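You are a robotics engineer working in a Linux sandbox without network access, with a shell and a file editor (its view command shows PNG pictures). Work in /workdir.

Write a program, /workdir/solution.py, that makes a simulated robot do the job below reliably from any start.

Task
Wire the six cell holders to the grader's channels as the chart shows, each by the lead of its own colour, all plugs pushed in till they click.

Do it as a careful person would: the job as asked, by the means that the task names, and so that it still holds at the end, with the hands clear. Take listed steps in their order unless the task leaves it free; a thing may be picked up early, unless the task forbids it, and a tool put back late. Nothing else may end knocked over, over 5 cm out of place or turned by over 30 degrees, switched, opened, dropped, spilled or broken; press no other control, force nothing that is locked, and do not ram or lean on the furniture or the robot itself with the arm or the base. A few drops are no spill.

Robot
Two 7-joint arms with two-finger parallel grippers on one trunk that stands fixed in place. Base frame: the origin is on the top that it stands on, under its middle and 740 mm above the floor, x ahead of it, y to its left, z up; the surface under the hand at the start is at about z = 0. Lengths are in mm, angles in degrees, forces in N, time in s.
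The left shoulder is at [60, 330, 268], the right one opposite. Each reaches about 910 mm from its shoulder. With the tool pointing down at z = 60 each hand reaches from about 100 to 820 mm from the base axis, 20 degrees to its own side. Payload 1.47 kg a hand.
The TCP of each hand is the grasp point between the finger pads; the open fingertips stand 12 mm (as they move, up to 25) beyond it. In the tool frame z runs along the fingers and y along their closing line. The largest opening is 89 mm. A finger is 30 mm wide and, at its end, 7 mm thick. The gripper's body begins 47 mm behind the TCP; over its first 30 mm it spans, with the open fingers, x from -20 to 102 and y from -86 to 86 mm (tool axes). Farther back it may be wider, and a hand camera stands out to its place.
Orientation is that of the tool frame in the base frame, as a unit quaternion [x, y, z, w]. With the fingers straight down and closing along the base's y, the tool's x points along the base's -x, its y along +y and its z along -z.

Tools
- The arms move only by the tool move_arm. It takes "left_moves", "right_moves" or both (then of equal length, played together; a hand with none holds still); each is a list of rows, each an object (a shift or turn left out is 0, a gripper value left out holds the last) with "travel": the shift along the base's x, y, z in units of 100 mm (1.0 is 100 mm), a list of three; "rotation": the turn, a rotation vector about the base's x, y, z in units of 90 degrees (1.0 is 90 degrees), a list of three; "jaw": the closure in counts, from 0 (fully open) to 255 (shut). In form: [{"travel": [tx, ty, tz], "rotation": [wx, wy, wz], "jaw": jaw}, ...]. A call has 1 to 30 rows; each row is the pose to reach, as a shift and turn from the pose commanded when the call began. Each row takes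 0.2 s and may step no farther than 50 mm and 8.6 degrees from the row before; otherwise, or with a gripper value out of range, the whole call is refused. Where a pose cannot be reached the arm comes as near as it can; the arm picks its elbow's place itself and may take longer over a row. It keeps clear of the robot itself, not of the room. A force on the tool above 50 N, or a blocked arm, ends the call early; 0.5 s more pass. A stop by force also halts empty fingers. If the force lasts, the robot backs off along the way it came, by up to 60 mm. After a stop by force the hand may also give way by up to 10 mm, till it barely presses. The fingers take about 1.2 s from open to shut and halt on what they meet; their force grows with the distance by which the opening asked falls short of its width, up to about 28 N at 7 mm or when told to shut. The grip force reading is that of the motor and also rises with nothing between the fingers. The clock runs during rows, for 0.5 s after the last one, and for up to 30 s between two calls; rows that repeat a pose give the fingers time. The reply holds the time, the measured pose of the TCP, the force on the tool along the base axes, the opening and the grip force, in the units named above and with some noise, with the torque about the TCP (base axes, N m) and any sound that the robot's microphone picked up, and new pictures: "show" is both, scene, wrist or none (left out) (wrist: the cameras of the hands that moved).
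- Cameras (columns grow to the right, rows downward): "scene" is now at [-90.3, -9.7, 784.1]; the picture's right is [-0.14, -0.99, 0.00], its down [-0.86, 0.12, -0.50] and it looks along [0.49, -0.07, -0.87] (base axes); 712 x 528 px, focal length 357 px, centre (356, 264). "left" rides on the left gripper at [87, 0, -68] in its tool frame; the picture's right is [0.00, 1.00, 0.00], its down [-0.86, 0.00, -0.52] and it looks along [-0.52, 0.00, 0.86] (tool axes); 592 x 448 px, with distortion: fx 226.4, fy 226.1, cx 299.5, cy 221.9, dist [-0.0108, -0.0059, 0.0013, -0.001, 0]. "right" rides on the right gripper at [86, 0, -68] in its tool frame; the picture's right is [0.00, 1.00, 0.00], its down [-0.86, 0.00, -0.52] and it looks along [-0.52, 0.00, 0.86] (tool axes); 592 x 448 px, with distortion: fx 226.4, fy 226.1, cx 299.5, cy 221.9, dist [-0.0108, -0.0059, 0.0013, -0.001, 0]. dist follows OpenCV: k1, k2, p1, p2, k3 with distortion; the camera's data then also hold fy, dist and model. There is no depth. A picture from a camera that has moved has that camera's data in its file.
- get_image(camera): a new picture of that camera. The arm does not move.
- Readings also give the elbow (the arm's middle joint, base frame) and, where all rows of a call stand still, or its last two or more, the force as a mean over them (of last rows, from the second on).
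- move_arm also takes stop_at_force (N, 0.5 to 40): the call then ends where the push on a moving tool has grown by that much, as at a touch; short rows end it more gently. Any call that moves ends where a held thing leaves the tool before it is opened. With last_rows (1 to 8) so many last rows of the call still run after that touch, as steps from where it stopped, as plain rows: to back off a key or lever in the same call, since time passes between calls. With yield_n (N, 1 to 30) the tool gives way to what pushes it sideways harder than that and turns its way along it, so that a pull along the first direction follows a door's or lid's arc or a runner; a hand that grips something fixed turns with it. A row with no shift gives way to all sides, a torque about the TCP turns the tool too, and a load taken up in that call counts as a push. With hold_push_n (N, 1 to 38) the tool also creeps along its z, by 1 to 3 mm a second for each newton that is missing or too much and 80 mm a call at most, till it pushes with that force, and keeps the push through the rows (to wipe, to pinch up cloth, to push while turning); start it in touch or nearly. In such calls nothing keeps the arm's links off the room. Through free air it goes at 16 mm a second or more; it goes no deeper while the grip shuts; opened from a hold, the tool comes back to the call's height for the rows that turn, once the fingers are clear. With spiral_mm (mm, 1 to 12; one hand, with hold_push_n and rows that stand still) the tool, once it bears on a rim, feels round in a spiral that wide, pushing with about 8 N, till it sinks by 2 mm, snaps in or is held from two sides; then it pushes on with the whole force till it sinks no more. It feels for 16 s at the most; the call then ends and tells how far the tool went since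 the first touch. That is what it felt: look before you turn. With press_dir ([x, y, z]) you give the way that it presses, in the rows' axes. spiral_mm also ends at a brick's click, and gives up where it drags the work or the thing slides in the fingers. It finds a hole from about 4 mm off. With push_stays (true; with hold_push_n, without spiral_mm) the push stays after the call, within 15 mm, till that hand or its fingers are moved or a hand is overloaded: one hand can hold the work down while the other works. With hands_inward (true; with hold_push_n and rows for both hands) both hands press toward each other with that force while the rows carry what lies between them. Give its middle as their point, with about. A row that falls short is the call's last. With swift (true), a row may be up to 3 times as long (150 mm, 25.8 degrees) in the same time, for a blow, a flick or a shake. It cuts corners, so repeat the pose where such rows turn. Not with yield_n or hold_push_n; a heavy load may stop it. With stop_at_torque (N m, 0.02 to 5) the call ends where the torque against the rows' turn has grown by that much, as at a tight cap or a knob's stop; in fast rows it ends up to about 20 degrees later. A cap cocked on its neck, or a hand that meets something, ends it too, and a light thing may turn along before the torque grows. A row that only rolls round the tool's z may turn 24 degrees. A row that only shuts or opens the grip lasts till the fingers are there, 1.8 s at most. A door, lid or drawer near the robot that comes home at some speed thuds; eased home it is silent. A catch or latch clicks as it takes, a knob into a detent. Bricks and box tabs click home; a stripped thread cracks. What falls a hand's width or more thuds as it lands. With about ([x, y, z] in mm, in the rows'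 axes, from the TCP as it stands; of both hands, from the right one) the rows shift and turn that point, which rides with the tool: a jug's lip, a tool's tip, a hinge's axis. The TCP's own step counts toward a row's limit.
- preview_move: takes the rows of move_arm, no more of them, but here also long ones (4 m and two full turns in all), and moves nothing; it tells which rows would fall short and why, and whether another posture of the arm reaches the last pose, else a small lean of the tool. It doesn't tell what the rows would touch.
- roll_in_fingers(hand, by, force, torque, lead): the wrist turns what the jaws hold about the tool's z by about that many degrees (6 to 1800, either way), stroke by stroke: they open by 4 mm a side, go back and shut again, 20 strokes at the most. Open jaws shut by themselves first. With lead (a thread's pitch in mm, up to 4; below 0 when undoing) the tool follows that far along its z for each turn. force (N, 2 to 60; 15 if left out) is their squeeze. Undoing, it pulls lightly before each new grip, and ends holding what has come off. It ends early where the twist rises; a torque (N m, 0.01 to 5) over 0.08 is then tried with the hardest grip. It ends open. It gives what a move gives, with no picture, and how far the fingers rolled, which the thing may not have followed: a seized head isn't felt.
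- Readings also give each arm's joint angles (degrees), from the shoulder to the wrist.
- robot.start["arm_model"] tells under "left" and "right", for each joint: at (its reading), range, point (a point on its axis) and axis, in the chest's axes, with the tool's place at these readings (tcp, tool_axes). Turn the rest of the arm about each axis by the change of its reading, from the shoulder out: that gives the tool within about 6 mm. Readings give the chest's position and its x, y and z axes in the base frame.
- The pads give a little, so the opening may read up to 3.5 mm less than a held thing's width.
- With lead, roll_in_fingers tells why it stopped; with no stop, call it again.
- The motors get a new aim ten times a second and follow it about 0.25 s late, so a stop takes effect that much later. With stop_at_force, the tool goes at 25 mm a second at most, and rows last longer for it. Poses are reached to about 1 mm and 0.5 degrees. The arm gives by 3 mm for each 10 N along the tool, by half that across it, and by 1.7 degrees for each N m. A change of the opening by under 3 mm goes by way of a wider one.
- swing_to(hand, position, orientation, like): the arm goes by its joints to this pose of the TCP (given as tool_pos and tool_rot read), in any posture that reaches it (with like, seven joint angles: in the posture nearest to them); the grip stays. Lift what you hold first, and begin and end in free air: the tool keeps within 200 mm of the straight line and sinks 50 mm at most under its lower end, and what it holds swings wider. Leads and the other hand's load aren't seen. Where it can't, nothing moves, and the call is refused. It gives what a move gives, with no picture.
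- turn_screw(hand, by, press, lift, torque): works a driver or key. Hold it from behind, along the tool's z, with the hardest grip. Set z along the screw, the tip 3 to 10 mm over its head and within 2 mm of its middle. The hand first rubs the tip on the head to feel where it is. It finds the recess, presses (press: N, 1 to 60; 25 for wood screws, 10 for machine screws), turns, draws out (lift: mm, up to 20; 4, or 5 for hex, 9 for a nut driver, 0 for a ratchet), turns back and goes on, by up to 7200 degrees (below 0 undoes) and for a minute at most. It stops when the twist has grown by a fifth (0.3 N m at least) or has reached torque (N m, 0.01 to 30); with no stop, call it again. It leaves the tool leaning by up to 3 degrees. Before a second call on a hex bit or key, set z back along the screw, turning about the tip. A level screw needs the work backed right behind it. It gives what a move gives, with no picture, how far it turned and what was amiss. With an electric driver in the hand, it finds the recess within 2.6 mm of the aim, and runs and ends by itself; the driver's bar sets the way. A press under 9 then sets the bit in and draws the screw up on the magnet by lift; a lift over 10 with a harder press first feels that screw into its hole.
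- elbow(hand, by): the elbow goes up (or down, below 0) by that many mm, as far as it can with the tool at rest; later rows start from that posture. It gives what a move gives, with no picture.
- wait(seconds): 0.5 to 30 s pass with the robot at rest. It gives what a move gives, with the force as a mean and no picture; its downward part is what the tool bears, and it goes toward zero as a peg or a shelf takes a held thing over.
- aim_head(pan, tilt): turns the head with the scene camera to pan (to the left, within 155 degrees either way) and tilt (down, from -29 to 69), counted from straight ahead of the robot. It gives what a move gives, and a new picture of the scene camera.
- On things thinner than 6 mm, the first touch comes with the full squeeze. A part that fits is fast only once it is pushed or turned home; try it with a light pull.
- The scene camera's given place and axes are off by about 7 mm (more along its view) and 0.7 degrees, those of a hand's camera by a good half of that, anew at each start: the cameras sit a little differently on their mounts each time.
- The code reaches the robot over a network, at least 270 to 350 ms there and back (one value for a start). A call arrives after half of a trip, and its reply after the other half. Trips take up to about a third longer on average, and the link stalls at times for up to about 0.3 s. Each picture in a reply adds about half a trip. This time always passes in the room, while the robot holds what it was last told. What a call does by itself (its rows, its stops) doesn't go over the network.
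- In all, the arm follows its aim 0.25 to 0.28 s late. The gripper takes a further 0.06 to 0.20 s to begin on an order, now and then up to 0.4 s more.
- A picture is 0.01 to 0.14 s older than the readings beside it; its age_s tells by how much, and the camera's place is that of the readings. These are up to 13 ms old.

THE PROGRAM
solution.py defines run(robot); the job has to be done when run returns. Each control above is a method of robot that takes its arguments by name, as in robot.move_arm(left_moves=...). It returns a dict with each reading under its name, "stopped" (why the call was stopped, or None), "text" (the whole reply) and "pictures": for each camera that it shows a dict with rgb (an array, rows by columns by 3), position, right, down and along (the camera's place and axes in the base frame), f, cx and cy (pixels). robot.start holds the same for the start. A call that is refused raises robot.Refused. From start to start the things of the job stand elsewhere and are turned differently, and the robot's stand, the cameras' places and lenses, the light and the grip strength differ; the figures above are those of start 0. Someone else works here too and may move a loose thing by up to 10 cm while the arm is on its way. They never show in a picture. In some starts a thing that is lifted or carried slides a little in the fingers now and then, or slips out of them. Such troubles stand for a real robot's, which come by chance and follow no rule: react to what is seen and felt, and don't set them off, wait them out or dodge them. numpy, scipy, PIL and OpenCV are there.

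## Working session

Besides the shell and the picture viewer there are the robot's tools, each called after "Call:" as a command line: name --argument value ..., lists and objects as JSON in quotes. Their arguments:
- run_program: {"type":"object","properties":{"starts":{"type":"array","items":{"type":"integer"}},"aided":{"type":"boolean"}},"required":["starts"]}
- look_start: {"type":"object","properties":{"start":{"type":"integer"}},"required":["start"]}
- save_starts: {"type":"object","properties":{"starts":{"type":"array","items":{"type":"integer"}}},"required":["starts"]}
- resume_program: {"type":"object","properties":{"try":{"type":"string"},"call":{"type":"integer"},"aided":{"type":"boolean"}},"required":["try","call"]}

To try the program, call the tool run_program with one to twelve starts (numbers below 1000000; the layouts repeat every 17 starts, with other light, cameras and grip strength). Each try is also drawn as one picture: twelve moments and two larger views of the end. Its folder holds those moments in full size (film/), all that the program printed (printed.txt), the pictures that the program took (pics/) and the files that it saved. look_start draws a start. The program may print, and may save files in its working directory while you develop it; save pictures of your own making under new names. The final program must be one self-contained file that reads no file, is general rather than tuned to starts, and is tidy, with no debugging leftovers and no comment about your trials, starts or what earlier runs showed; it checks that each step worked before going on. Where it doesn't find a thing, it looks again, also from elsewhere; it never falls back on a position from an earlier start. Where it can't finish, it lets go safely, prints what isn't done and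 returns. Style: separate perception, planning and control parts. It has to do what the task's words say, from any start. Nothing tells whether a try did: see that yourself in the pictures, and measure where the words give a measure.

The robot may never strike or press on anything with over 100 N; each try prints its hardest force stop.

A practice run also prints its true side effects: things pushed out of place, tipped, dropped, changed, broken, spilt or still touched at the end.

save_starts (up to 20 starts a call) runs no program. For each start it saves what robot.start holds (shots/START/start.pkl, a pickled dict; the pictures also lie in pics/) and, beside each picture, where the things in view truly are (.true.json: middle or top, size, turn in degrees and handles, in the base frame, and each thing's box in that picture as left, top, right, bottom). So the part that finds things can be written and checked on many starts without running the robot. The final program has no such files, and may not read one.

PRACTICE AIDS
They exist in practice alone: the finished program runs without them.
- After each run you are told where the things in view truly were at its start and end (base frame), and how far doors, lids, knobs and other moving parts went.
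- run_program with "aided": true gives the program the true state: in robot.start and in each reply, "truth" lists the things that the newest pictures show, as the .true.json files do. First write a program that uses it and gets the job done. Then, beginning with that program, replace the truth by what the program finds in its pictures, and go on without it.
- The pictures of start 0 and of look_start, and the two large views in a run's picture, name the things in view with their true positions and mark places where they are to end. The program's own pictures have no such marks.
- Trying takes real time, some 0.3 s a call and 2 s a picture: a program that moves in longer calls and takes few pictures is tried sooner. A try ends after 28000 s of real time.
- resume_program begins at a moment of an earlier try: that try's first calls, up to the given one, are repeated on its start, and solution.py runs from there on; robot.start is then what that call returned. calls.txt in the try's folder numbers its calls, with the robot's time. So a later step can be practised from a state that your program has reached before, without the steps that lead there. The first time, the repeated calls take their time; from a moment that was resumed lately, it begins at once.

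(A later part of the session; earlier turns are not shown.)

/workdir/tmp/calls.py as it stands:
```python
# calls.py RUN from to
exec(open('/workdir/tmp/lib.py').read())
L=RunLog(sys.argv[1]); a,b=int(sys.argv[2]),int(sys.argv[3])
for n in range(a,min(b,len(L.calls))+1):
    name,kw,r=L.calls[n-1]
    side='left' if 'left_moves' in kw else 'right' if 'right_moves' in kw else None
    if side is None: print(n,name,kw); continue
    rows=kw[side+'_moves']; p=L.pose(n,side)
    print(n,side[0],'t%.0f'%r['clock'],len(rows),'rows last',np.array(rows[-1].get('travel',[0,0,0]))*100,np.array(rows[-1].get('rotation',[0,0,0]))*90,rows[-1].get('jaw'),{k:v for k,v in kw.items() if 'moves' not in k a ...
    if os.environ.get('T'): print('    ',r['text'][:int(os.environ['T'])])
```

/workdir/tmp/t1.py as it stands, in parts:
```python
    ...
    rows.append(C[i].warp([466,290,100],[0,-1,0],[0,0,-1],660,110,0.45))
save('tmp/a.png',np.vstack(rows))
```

```bash
cd /workdir && python - <<'E'
import cv2,numpy as np
ims=[]
for s in (2,4,7,14):
    im=cv2.imread('runs/021_start%d/film.png'%s); print(im.shape)
    a=cv2.resize(im[400:600,960:1280][50:150,60:260],None,fx=4,fy=4,interpolation=cv2.INTER_CUBIC); cv2.putText(a,str(s),(4,20),0,0.7,(0,255,255),2); ims.append(a)
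cv2.imwrite('tmp/a.png',np.vstack([np.hstack(ims[:2]),np.hstack(ims[2:])]))
E
W=90 python tmp/calls.py 021_start7 271 284 | cut -c1-250; echo; W=90 python tmp/calls.py 021_start12 219 229 | cut -c1-250; echo; W=90 python tmp/calls.py 021_start15 153 171 | cut -c1-250
```

```text
(1000, 1280, 3)
(1000, 1280, 3)
(1000, 1280, 3)
(1000, 1280, 3)
271 l t786 4 rows last [ 44.8 100.1   0.4] [-0.  -0.  -0.1] 0 {'show': 'wrist'} -> [ 282.8 -177.1  123.3] [155.8  -0.2   0.1] w 88.9 F [-0.3, -0.6, -0.1]   
272 l t792 4 rows last [ 43.9 -80.1 -43.7] [0.  0.1 0.1] 175 {} -> [ 327.7 -257.8   78.9] [155.8   0.   -0.1] w 27.9 F [-0.1, -0.4, -0.5]   
273 l t794 2 rows last [ -0.3  -0.2 -33.9] [-0.   0.   0.1] None {'stop_at_force': 11.0} -> [ 326.7 -257.3   44.4] [155.8   0.   -0.1] w 27.9 F [-0.6, -1.2, -0.3]   
274 l t795 1 rows last [ 0.  -0.3  0.2] [-0.   0.   0.1] None {} -> [ 326.9 -258.6   45.9] [156.3   0.   -0.1] w 27.9 F [0.5, -0.2, -0.5]   
275 l t798 7 rows last [ -0.    0.1 -16.2] [-0.   0.  -0.1] None {'stop_at_force': 6} -> [ 326.2 -257.2   29. ] [156.2   0.   -0.1] w 27.9 F [0.0, -0.5, -0.9]   
276 l t802 16 rows last [-86.6  38.3   0. ] [-0.   0.  -0.1] None {'stop_at_force': 5.5} -> [ 242.3 -219.7   29.9] [156.2  -0.3  -0.2] w 27.7 F [4.4, 1.2, 0.6]   
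277 l t804 4 rows last [ 1.6  0.  90.6] [ 0.  -0.3  0.2] None {} -> [ 241.  -219.2  119.5] [156.1  -0.3   0.2] w 28.0 F [1.1, -1.0, -0.1]   
278 l t806 4 rows last [-46.   19.4  -8.7] [-3.2 -7.  -0.2] 0 {'show': 'wrist'} -> [ 205.3 -200.8  110.2] [155.8  -8.7   0.2] w 86.6 F [13.3, -6.1, -5.6]   
279 l t807 1 rows last [0. 0. 0.] [0. 0. 0.] None {} -> [ 205.1 -200.7  110. ] [155.8  -8.7   0.2] w 86.6 F [13.4, -6.4, -5.8]   
280 l t812 21 rows last [ 84.8 350.8 169.9] [  11.1   -0.7 -135.5] None {} -> [279.1 149.4 281.2] [20.2  0.8 -0.3] w 88.8 F [0.3, -0.3, 0.7] pop, pop  
281 l t814 2 rows last [45.  0.  0.] [0. 0. 0.] None {} -> [326.3 149.  281. ] [20.1  0.6 -0.1] w 88.8 F [-0.1, 0.1, -0.3]   
282 l t815 1 rows last [-34.8   0.7  -1.1] [-0.   0.7 -0.1] None {} -> [290.9 149.4 279.2] [19.8  0.4  0.1] w 88.8 F [0.0, -0.1, -0.3]   
283 swing_to {'hand': 'left', 'position': [290.0, 150.0, 280.0], 'orientation': [-0.17364817766693033, 0.9848077530122081, 0.0, 0.0], 'like': [63.059136343943294, -30.0, -25.0, 130.0, -10.0, 80.0, -121.9408636560567]}
284 l t822 23 rows last [ -94.  -350.4 -168.9] [-10.5   0.4 135.9] 0 {'show': 'wrist'} -> [ 197.1 -201.3  111.2] [156.3  -8.2  -0.1] w 88.8 F [0.2, 0.3, -0.4]   

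219 r t661 4 rows last [95.4 54.9  0.7] [0.1 0.  0. ] 0 {'show': 'wrist'} -> [367.6 -45.  122.7] [-240.1    0.1    0.1] w 88.8 F [0.0, 0.8, 0.9]   
220 r t667 4 rows last [ -4.4 -91.7 -43.3] [-0. -0.  6.] 198 {} -> [ 360.4 -136.5   80. ] [-234.1   -0.1    0.1] w 20.1 F [-1.1, -0.7, -0.1]   
221 r t669 2 rows last [  0.5   0.  -34.3] [ 0. -0.  0.] None {'stop_at_force': 11.0} -> [ 360.4 -136.1   45. ] [-234.1   -0.1    0.1] w 20.1 F [0.1, 0.0, 0.5]   
222 r t670 1 rows last [ 0.5 -0.1 -0. ] [ 0. -0.  0.] None {} -> [ 361.5 -135.    45.3] [-233.9   -0.1    0.1] w 20.1 F [-0.3, -0.5, 0.8]   
223 r t671 1 rows last [ 0.1 -0.4 -0.1] [ 0. -0. -0.] None {} -> [ 361.6 -135.9   45.2] [-233.7   -0.1    0.1] w 20.1 F [0.0, 0.1, -1.2]   
224 r t673 7 rows last [  0.1  -0.1 -16.1] [ 0.  -0.  -0.1] None {'stop_at_force': 6} -> [ 361.7 -136.5   28.8] [-233.6   -0.1    0.1] w 20.1 F [0.3, -0.2, 0.3]   
225 r t677 14 rows last [-46.9  64.8   0. ] [ 0.  -0.  -0.1] None {'stop_at_force': 5.5} -> [314.7 -71.8  28.7] [-233.9    0.1   -0.1] w 20.1 F [-0.4, -0.8, 0.5]   
226 r t679 4 rows last [-0.2 -0.1 91.2] [ 0.1 -0.   0.1] None {} -> [315.5 -73.4 120.6] [-234.     0.    -0.3] w 20.1 F [1.8, -0.5, -0.2]   
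227 r t681 4 rows last [-38.3  53.4  -9.6] [-6.6 -4.6 -0.1] 0 {'show': 'wrist'} -> [275.6 -17.9 111.5] [-233.9   -8.     0.2] w 89.0 F [0.1, 0.2, -0.2] pop  
228 r t683 4 rows last [ -3.2 -89.   11.2] [ 6.5  4.6 -0. ] 0 {'show': 'wrist'} -> [ 271.6 -110.   122.2] [-234.1    0.1   -0.4] w 89.0 F [0.0, -1.0, 0.3]   
229 r t684 4 rows last [89.4 65.4 -0.1] [-0.1  0.1  0. ] 0 {'show': 'wrist'} -> [362.4 -42.2 121.2] [-234.1   -0.     0. ] w 89.0 F [0.6, -0.1, 0.3]   

153 r t461 4 rows last [-62.6 -90.7  -0.1] [-0.1  0.1 -0. ] 0 {'show': 'wrist'} -> [ 324.4 -366.6  122. ] [-34.9  -0.2  -0.1] w 89.1 F [-0.2, -0.3, 1.1]   
154 r t465 5 rows last [ 16.2  63.9 -12.6] [ -0.   -0.1 -21.6] 209 {} -> [ 340.  -302.1  110.3] [-56.3  -0.1  -0.1] w 16.0 F [0.5, 0.9, 0.4]   
155 r t467 2 rows last [  0.2  -0.1 -34.3] [-0.  -0.  -0.1] None {'stop_at_force': 11.0} -> [ 340.7 -302.4   75.2] [-56.2  -0.1  -0.1] w 16.0 F [0.3, 0.1, -0.8]   
156 r t469 7 rows last [ -0.   0. -16.] [-0.  -0.  -0.1] None {'stop_at_force': 6} -> [ 341.2 -302.6   59.3] [-56.7  -0.1  -0.1] w 16.0 F [1.1, -0.5, -0.2]   
157 r t471 1 rows last [0 0 0] [0 0 0] 255 {} -> [ 341.2 -302.6   59.3] [-56.7   0.1  -0.1] w 3.6 F [0.6, -0.3, 0.0]   
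158 r t472 2 rows last [ 0.3 -0.2  5. ] [-0.1  0.  -0.1] None {} -> [ 342.1 -302.6   64.1] [-56.7  -0.1  -0.1] w 3.6 F [0.1, -0.2, -0.6]   
159 r t474 2 rows last [-0.8  0.3 35.8] [ 0.1 -0.1  0.2] None {'stop_at_force': 3.5} -> [ 340.9 -302.1  100. ] [-56.7  -0.1  -0.1] w 3.6 F [0.3, -0.6, -0.2]   
160 r t480 5 rows last [ -0.1  -0.1 107.6] [-0.  -0.   0.1] None {'stop_at_force': 3.5} -> [ 340.8 -303.   208.3] [-56.4   0.1  -0.1] w 3.6 F [0.2, -0.2, 0.7]   
161 r t483 5 rows last [-19.  -58.5  -0.2] [  0.   -0.  -33.6] None {'stop_at_force': 3.5} -> [ 321.1 -361.   207.9] [-90.1   0.1   0.1] w 3.6 F [0.5, 0.2, -0.5]   
162 r t486 3 rows last [ -7.2 -14.5 -60. ] [0. 0. 0.] None {'stop_at_force': 3.5} -> [ 313.8 -376.   147.6] [-90.    0.1   0.1] w 3.6 F [-0.4, 0.1, -0.8]   
163 r t490 3 rows last [  0.2  60.  -15.1] [ 0.  0. -0.] None {'stop_at_force': 3.5} -> [ 315.  -315.8  132.2] [-90.    0.2   0.1] w 3.6 F [0.2, -0.2, 0.1]   
164 r t493 3 rows last [ -0.2  43.9 -41.3] [ 0.1  0.  -0. ] None {'stop_at_force': 3.5} -> [ 314.5 -272.    90.8] [-90.    0.2   0. ] w 3.6 F [0.3, 0.9, -0.3]   
165 r t496 3 rows last [ -0.   16.1 -56.5] [ 0. -0. -0.] None {'stop_at_force': 3.5} -> [ 314.9 -254.6   34.4] [-90.    0.2   0.1] w 3.6 F [-0.4, 0.2, -0.6]   
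166 r t497 2 rows last [ 0.4  0.8 -7. ] [-0.2 -0.1  0. ] None {'stop_at_force': 4} -> [ 315.  -254.8   27.2] [-90.    0.2   0.1] w 3.6 F [0.0, 0.2, 0.6]   
167 r t499 1 rows last [0 0 0] [0 0 0] 189 {} -> [ 314.8 -254.6   27.3] [-90.    0.1   0.1] w 23.1 F [-0.1, -0.5, -0.2]   
168 r t500 4 rows last [ -0.1   0.  102.6] [0.1 0.  0. ] None {} -> [ 314.2 -254.8  130.2] [-90.    0.2   0.3] w 23.1 F [1.4, 0.1, -0.2]   
169 r t504 15 rows last [  2.8 123.5 121.8] [ 5.5  5.7 89.9] 0 {'show': 'wrist'} -> [ 317.7 -131.1  251.8] [-0.1 -7.2 -0.1] w 89.1 F [0.5, -0.9, -0.8]   
170 swing_to {'hand': 'right', 'position': [317.7, -131.1, 251.8], 'orientation': [0.0010000125002343802, 0.9980124752339111, -0.0010000125002343802, -0.06300078751476594], 'like': [62.63184893288067, -30.0, -25.0, 130.0, -10.0, 80.0, -142.2455934368
171 r t514 15 rows last [  84.   -14.  -141.7] [  0.8   0.2 -89.9] 0 {'show': 'wrist'} -> [ 401.5 -145.2  110. ] [-89.8  -7.8  -0.1] w 89.1 F [-1.3, -0.5, 0.6]   
```

View /workdir/tmp/a.png

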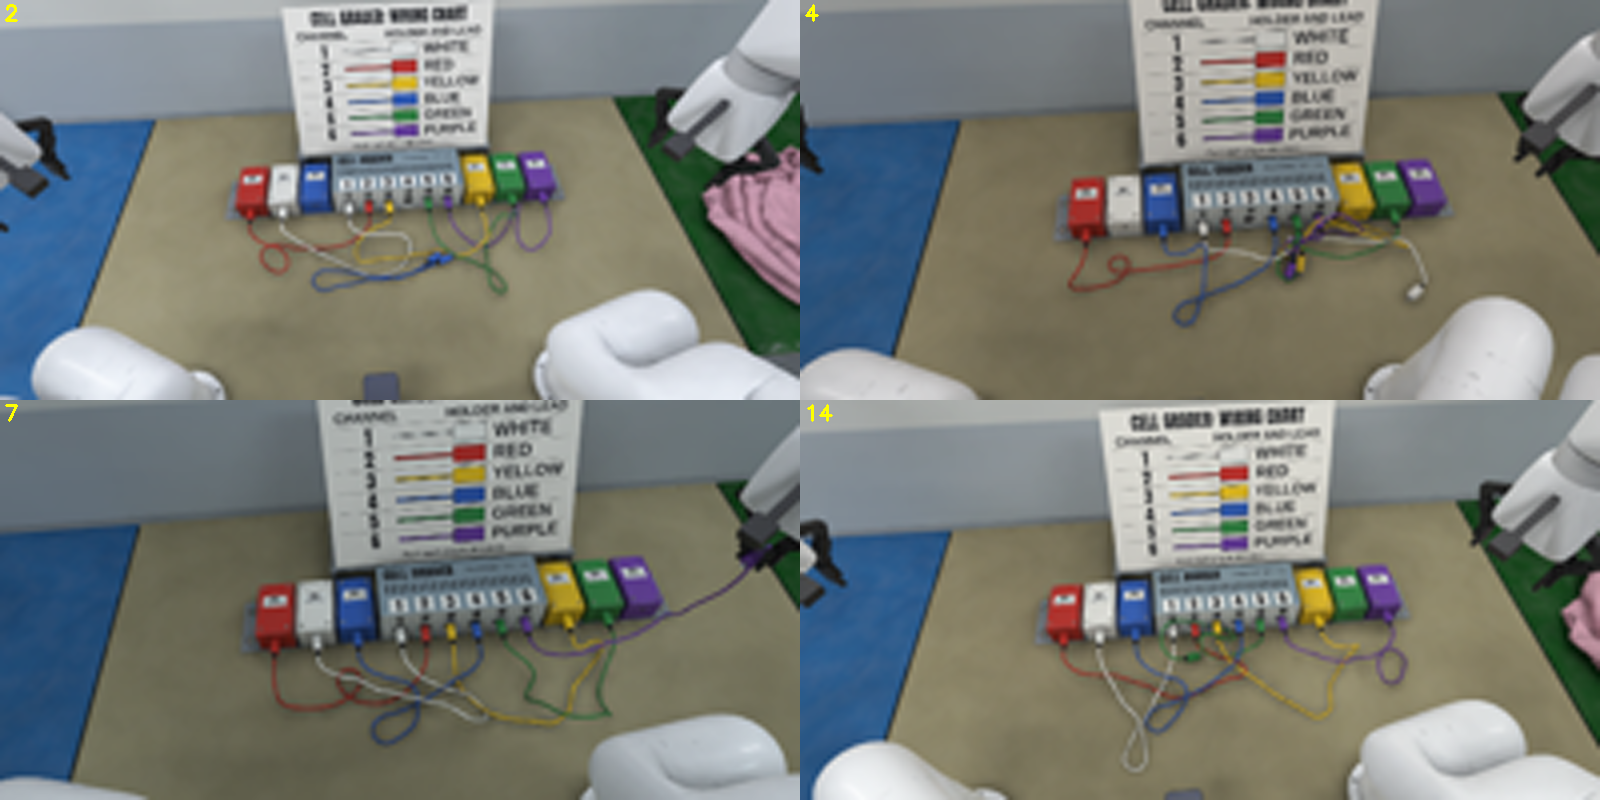

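```bash
cd /workdir; ls; wc -l src/*.py; cat src/a_model.py
```

```text
dev
pics
runs
shots
solution.py
src
start0
tmp
  179 src/a_model.py
  291 src/b_perception.py
  349 src/c_plugs.py
  464 src/d_planning.py
  224 src/e_control.py
  440 src/f_job.py
 1947 total
"""Wire six cell holders to the channels of a cell grader, as its chart shows.

The parts: what is known of the things and the hands, perception, planning, control, the job.
Lengths are in mm, angles in degrees, forces in N; places are in the base frame unless named
otherwise.
"""
from contextlib import suppress
from dataclasses import dataclass, field, replace
from functools import cache, cached_property
from itertools import combinations, permutations, product

import cv2
import numpy as np
from scipy.ndimage import maximum_filter1d
from scipy.optimize import least_squares, linear_sum_assignment
from scipy.spatial.transform import Rotation

# ======================================================================================
# The things and the hands
# ======================================================================================

UP = np.array([0.0, 0.0, 1.0])

# The colour of each lead as a multiple of the bench top's (red, green, blue).
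TINTS = {
    "red": (1.33, 0.52, 0.60),
    "yellow": (1.58, 1.45, 0.57),
    "green": (0.57, 1.12, 0.88),
    "blue": (0.55, 0.87, 1.85),
    "purple": (0.86, 0.58, 1.62),
    "white": (1.60, 1.68, 2.10),
}
COLOURS = tuple(TINTS)

# The rail's frame: origin in the middle of its row of sockets, x into them, y left, z up.
SOCKET_HEIGHT = 36.0
SOCKET_Y = np.array([318, 249, 180, 107.5, 64.5, 21.5, -21.5, -64.5, -107.5, -180, -249, -318])
HOLDERS = (0, 1, 2, 9, 10, 11)
CHANNELS = (3, 4, 5, 6, 7, 8)
RAIL_BOXES = (
    ((0, -138, -36), (105, 138, 45)),  # grader
    ((-1, -348, -36), (102, 348, 21)),  # holders
    ((-3, -382, -36), (110, 382, -30)),  # base plate
    ((110, -200, -36), (260, 200, 60)),  # the chart's stand
    ((145, -200, 60), (260, 200, 320)),  # chart
)
CHART_FOOT = np.array([155.0, 0.0, 49.0])
CHART_LEAN = 21.0

FULL_OPENING = 89.0
FINGERS_DOWN = np.diag([-1.0, 1.0, -1.0])


def turn(axis, degrees):
    return Rotation.from_euler(axis, degrees, degrees=True).as_matrix()


def wrapped(degrees):
    return (degrees + 180.0) % 360.0 - 180.0


def direction(heading):
    return turn("z", heading)[:, 0]


def heading_of(way):
    return float(np.degrees(np.arctan2(way[1], way[0])))


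def corners(low, high):
    return np.array(list(product(*zip(low, high))), float)


def ring(x, radius, count=12):
    angles = np.linspace(0, 2 * np.pi, count, endpoint=False)
    return np.c_[np.full(count, x), radius * np.cos(angles), radius * np.sin(angles)]


# A plug's frame: origin in the middle of its square body, x toward the pin.
BODY_HALF = np.array([14.0, 6.5, 6.5])
PIN_TIP, BOOT_END = 24.0, -24.0
PLUG_TOP = corners((-13.0, -5.7, 6.5), (13.0, 5.7, 6.5))[::2]
PLUG_BODY = np.concatenate([corners(-half, half) for half in BODY_HALF - 1.2 * (1 - np.eye(3))])
PLUG_BOOT = np.r_[ring(-14.0, 4.5), ring(BOOT_END, 3.0)]
PLUG_ROOM = corners((-15, -8, -7.5), (15, 8, 8))
CABLE_RADIUS, CABLE_LENGTH = 1.8, 510.0
PLUG_TAIL = np.r_[ring(BOOT_END, CABLE_RADIUS), ring(-32.0, CABLE_RADIUS)]


@dataclass(frozen=True)
class Frame:
    origin: np.ndarray
    axes: np.ndarray

    def to_base(self, points):
        return self.origin + np.asarray(points, float) @ self.axes.T

    def to_local(self, points):
        return (np.asarray(points, float) - self.origin) @ self.axes

    def carrying(self, inner):
        return Frame(self.to_base(inner.origin), self.axes @ inner.axes)

    def holding(self, outer):
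        return Frame(self.to_local(outer.origin), self.axes.T @ outer.axes)

    @property
    def heading(self):
        return heading_of(self.axes[:, 0])

    @property
    def dip(self):
        return float(np.degrees(np.arcsin(-self.axes[2, 0])))


def level_frame(origin, heading):
    return Frame(np.asarray(origin, float), turn("z", heading))


def dipped_frame(origin, heading, dip):
    return Frame(np.asarray(origin, float), turn("z", heading) @ turn("y", dip))


def resting_height(dip):
    """Of a plug's middle above the bench, with its nose dipped so far."""
    outline = np.r_[corners(-BODY_HALF, BODY_HALF), PLUG_BOOT, ring(PIN_TIP, 1.7)]
    return -(outline @ turn("y", dip)[2]).min()


@dataclass
class Rail:
    """The grader and the holders on their base plate."""

    frame: Frame
    holder_colours: dict
    offsets: np.ndarray = field(default_factory=lambda: np.zeros((len(SOCKET_Y), 3)))

    def socket(self, index):
        place = np.array([0.0, SOCKET_Y[index], 0.0]) + self.offsets[index]
        return Frame(self.frame.to_base(place), self.frame.axes)

    def seated_plug(self, index):
        return Frame(self.socket(index).to_base([-BODY_HALF[0], 0, 0]), self.frame.axes)

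    @property
    def bench_z(self):
        return self.frame.origin[2] - SOCKET_HEIGHT

    def solids(self):
        return [self.frame.to_base(corners(*box)) for box in RAIL_BOXES]


def fingertip_depth(opening):
    """How far the fingertips stand beyond the TCP; the fingers swing on links."""
    return 24.6 - (opening / 2 - 7.0) ** 2 / 110.0


def hand_parts(opening):
    """The corners of the hand's convex parts in the tool frame."""
    pad, tip = opening / 2, fingertip_depth(opening)
    link = min(pad + 52, 86.0)
    finger = [
        corners((-15, pad, tip - 10), (15, pad + 7, tip)),
        corners((-15, pad, tip - 43), (15, pad + 14, tip - 10)),
        np.r_[corners((-17, pad, tip - 50), (17, pad + 16, tip - 40)),
              corners((-15, 10, -56), (15, 30, -54))],
        np.r_[corners((-9, pad + 5, tip - 52), (9, pad + 15, tip - 42)),
              corners((-9, link - 12, -52 - pad / 2), (9, link, -38 - pad / 2))],
    ]
    return finger + [part * [1, -1, 1] for part in finger] + [
        np.r_[corners((-21, -54, -49), (21, 54, -47)), corners((-38, -54, -150), (38, 54, -110))],
        corners((-58, -17, -123), (-33, 17, -80)),
    ]


CAMERA_HOUSING = corners((73, -17, -102), (112, 17, -62))
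ARM_FOOT = ((-60, -60, -280), (60, 60, 60))  # about its shoulder
HEAD_POST = ((-90, -55, 0), (50, 55, 800))
```

```bash
cd /workdir; cat src/e_control.py
```

```text
# ======================================================================================
# Control
# ======================================================================================

LIGHT_PULL = 3.5
SAFE_PULL = 5.5  # under what draws a plug from its socket


class Setback(Exception):
    """A step did not work; the job goes on from a new look at the bench."""


class Snag(Setback):
    """A cable holds back what the hand carries."""


class OutOfReach(Setback):
    """This arm cannot do the step, though the other one may."""


class GiveUp(Exception):
    """The job cannot go on."""


class Rig:
    """The robot, its newest readings and the sounds that have not been dealt with yet."""

    def __init__(self, robot):
        self.robot = robot
        self.readings = dict(robot.start)
        self.sounds = []

    def call(self, control, **arguments):
        reply = getattr(self.robot, control)(**arguments)
        self.readings.update(reply)
        if reply.get("heard"):
            self.sounds.append(str(reply["heard"]))
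        return reply

    def heard(self, sound):
        """Whether this sound has come since it was last asked for."""
        others = [text.replace(sound, "") for text in self.sounds]
        came, self.sounds = others != self.sounds, [text for text in others if text]
        return came

    def arm(self, side):
        start = self.robot.start
        chest = Frame(np.array(start["chest position"]), np.array(start["chest axes"]).T)
        return Arm(side, chest.carrying(level_frame(start["arm_model"][side]["point"][0], 0)))


class Hand:
    """One arm with its gripper and camera."""

    def __init__(self, rig, side):
        self.rig, self.side = rig, side
        self.arm = rig.arm(side)
        self.mount = np.zeros(6)
        self.lag = np.zeros(6)  # of the measured state behind the commanded one

    def reading(self, name):
        return self.rig.readings[f"{self.side}_{name}"]

    @property
    def pose(self):
        return Frame(np.array(self.reading("tool_pos"), float),
                     Rotation.from_quat(self.reading("tool_rot")).as_matrix())

    @property
    def opening(self):
        return float(self.reading("width"))

    def solids(self):
        return [self.pose.to_base(part) for part in hand_parts(self.opening)]

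    def state(self, pose):
        return np.r_[pose.origin, self.arm.angles(pose)]

    @property
    def commanded(self):
        state = self.state(self.pose) + self.lag
        return tool_pose(state[:3], *state[3:])

    def send(self, rows, goal=None, **options):
        """Play rows that end at a goal, or where they begin."""
        goal = goal or self.commanded
        reply = self.rig.call("move_arm", **{f"{self.side}_moves": rows}, **options)
        followed = not reply["stopped"] and self.miss(goal) < 6
        self.lag = 0.7 * followed * (self.state(goal) - self.state(self.pose))
        return reply

    def row(self, start, pose, opening):
        twist = Rotation.from_matrix(pose.axes @ start.axes.T).as_rotvec(degrees=True)
        row = {"travel": ((pose.origin - start.origin) / 100).tolist(),
               "rotation": (twist / 90).tolist()}
        if opening is not None:
            row["jaw"] = jaw_counts(opening)
        return row

    def steps(self, poses, stride):
        """Poses along straight lines through the given ones, each within a row of the last."""
        states = [self.state(pose) for pose in (self.commanded, *poses)]
        for start, end in zip(states, states[1:]):
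            change = end - start
            count = int(max(np.linalg.norm(change[:3]) / stride, np.abs(change[3:]).sum() / 7.0)) + 1
            for state in np.linspace(start, end, count + 1)[1:]:
                yield tool_pose(state[:3], *state[3:])

    def miss(self, pose):
        """The distance to a pose, counting a degree as three millimetres."""
        twist = Rotation.from_matrix(pose.axes @ self.pose.axes.T).magnitude()
        return max(np.linalg.norm(pose.origin - self.pose.origin), 3 * np.degrees(twist))

    def move(self, *poses, opening=None, stride=45.0, show="none", **options):
        """Go through the poses, till something stops the arm; returns the last reply."""
        steps = list(self.steps(poses, stride)) + [poses[-1]] * (show != "none")
        for batch in np.array_split(np.arange(len(steps)), len(steps) // 24 + 1):
            start, goal = self.commanded, steps[batch[-1]]
            reply = self.send([self.row(start, steps[i], opening) for i in batch], goal,
                              show=show if batch[-1] == len(steps) - 1 else "none", **options)
            if reply["stopped"] or self.miss(goal) > 6:
                break
        return reply

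    def settle(self, pose, tolerance):
        """Correct what the last move left over; tells whether the pose was reached."""
        for _ in range(2):
            if np.linalg.norm(pose.origin - self.pose.origin) < tolerance:
                break
            self.move(pose, stride=15.0)
        return self.miss(pose) < 3.5

    def way_to(self, pose, height):
        """The corners of a way to a pose that keeps at least at this height on its way across."""
        rise = [at_height(self.pose, height)] if self.pose.origin[2] < height - 5 else []
        over = [at_height(pose, height)] if pose.origin[2] < height - 5 else []
        return [*rise, *over, pose]

    def rise(self, height):
        """Go up; where the robot itself is in the way, slant toward the open middle."""
        middle = np.array([330.0, 100.0 * SIDES[self.side], 0.0])
        for slant in (0.0, 0.2, 0.4):
            if self.pose.origin[2] < height - 20:
                self.move(at_height(moved(self.pose, slant * (middle - self.pose.origin)), height),
                          stride=30)

    def travel(self, pose, height=CRUISE_HEIGHT, **options):
        """Go to a pose with empty fingers, which change their opening only once they are up."""
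        for attempt in range(2):
            self.rise(height)
            if attempt:
                self.withdraw()
            reply = self.move(*self.way_to(pose, height), **options)
            if self.miss(pose) < 8:
                return reply
        raise OutOfReach(f"the {self.side} arm cannot get there")

    def withdraw(self):
        """Go to the ready pose. A shoulder may overhang the hand; then first get level away."""
        ready = ready_pose(self.side)
        for shift in ((0, 0, 0), (45, 0, 0), (30, -30, -10), (0, 45, -10)):
            if self.miss(ready) > 8 and (self.pose.origin[0] < 300 or not any(shift)):
                inward = [1, -np.sign(self.pose.origin[1]), 1]
                self.move(moved(self.pose, np.multiply(shift, inward)))
                self.move(ready)
        self.swing_to(ready)

    def straighten(self):
        """High above the bench, bring the arm back to its usual posture if it has left that."""
        strayed = np.subtract(self.reading("joint angles"), self.arm.posture(self.pose))
        if self.pose.origin[2] > 230 and np.abs(strayed).max() > 55:
            self.swing_to(self.pose)

    def swing_to(self, pose):
        log("swing", self.pose.origin, np.array(self.reading("joint angles")))
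        with suppress(self.rig.robot.Refused):
            self.rig.call("swing_to", hand=self.side, position=pose.origin.tolist(),
                          orientation=Rotation.from_matrix(pose.axes).as_quat().tolist(),
                          like=[float(angle) for angle in self.arm.posture(pose)])
        self.lag = np.zeros(6)

    def carry(self, pose):
        """Move slowly, and only creep while a cable pulls; tells whether the pose was reached."""
        pull = 0.0
        for _ in range(8):
            if pull < 1.5:
                reply = self.move(pose, stride=25, stop_at_force=LIGHT_PULL)
            else:
                start, rest = self.state(self.pose), self.state(pose) - self.state(self.pose)
                state = start + rest * min(40 / self.miss(pose), 1)
                reply = self.move(tool_pose(state[:3], *state[3:]), stride=2,
                                  stop_at_force=max(SAFE_PULL - pull, 2))
            strained = reply["stopped"] or pull >= 1.5 or np.linalg.norm(self.reading("force")) > 2.5
            pull = self.pull() if strained else 0.0
            if pull > SAFE_PULL - 1.5:
                return False
            if self.miss(pose) < 5:
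                return True
        return False

    def pull(self):
        self.send([{}] * 4)
        log("pull", self.reading("mean force"))
        return np.linalg.norm(self.reading("mean force"))

    def picture_from(self, pose, **options):
        return self.travel(pose, show="wrist", **options)["pictures"].get(self.side) or self.picture()

    def picture(self):
        return self.send([{}], show="wrist")["pictures"][self.side]

    def set_fingers(self, opening):
        self.send([{"jaw": jaw_counts(opening)}])

    def push(self, way, force, spiral):
        """Press along a way with a force, feeling for a hole in a spiral that wide."""
        self.send([{}] * 15, hold_push_n=force, press_dir=way.tolist(), spiral_mm=spiral)
        self.lag = np.zeros(6)


def jaw_counts(opening):
    return int(round(255 * (1 - opening / FULL_OPENING)))
```

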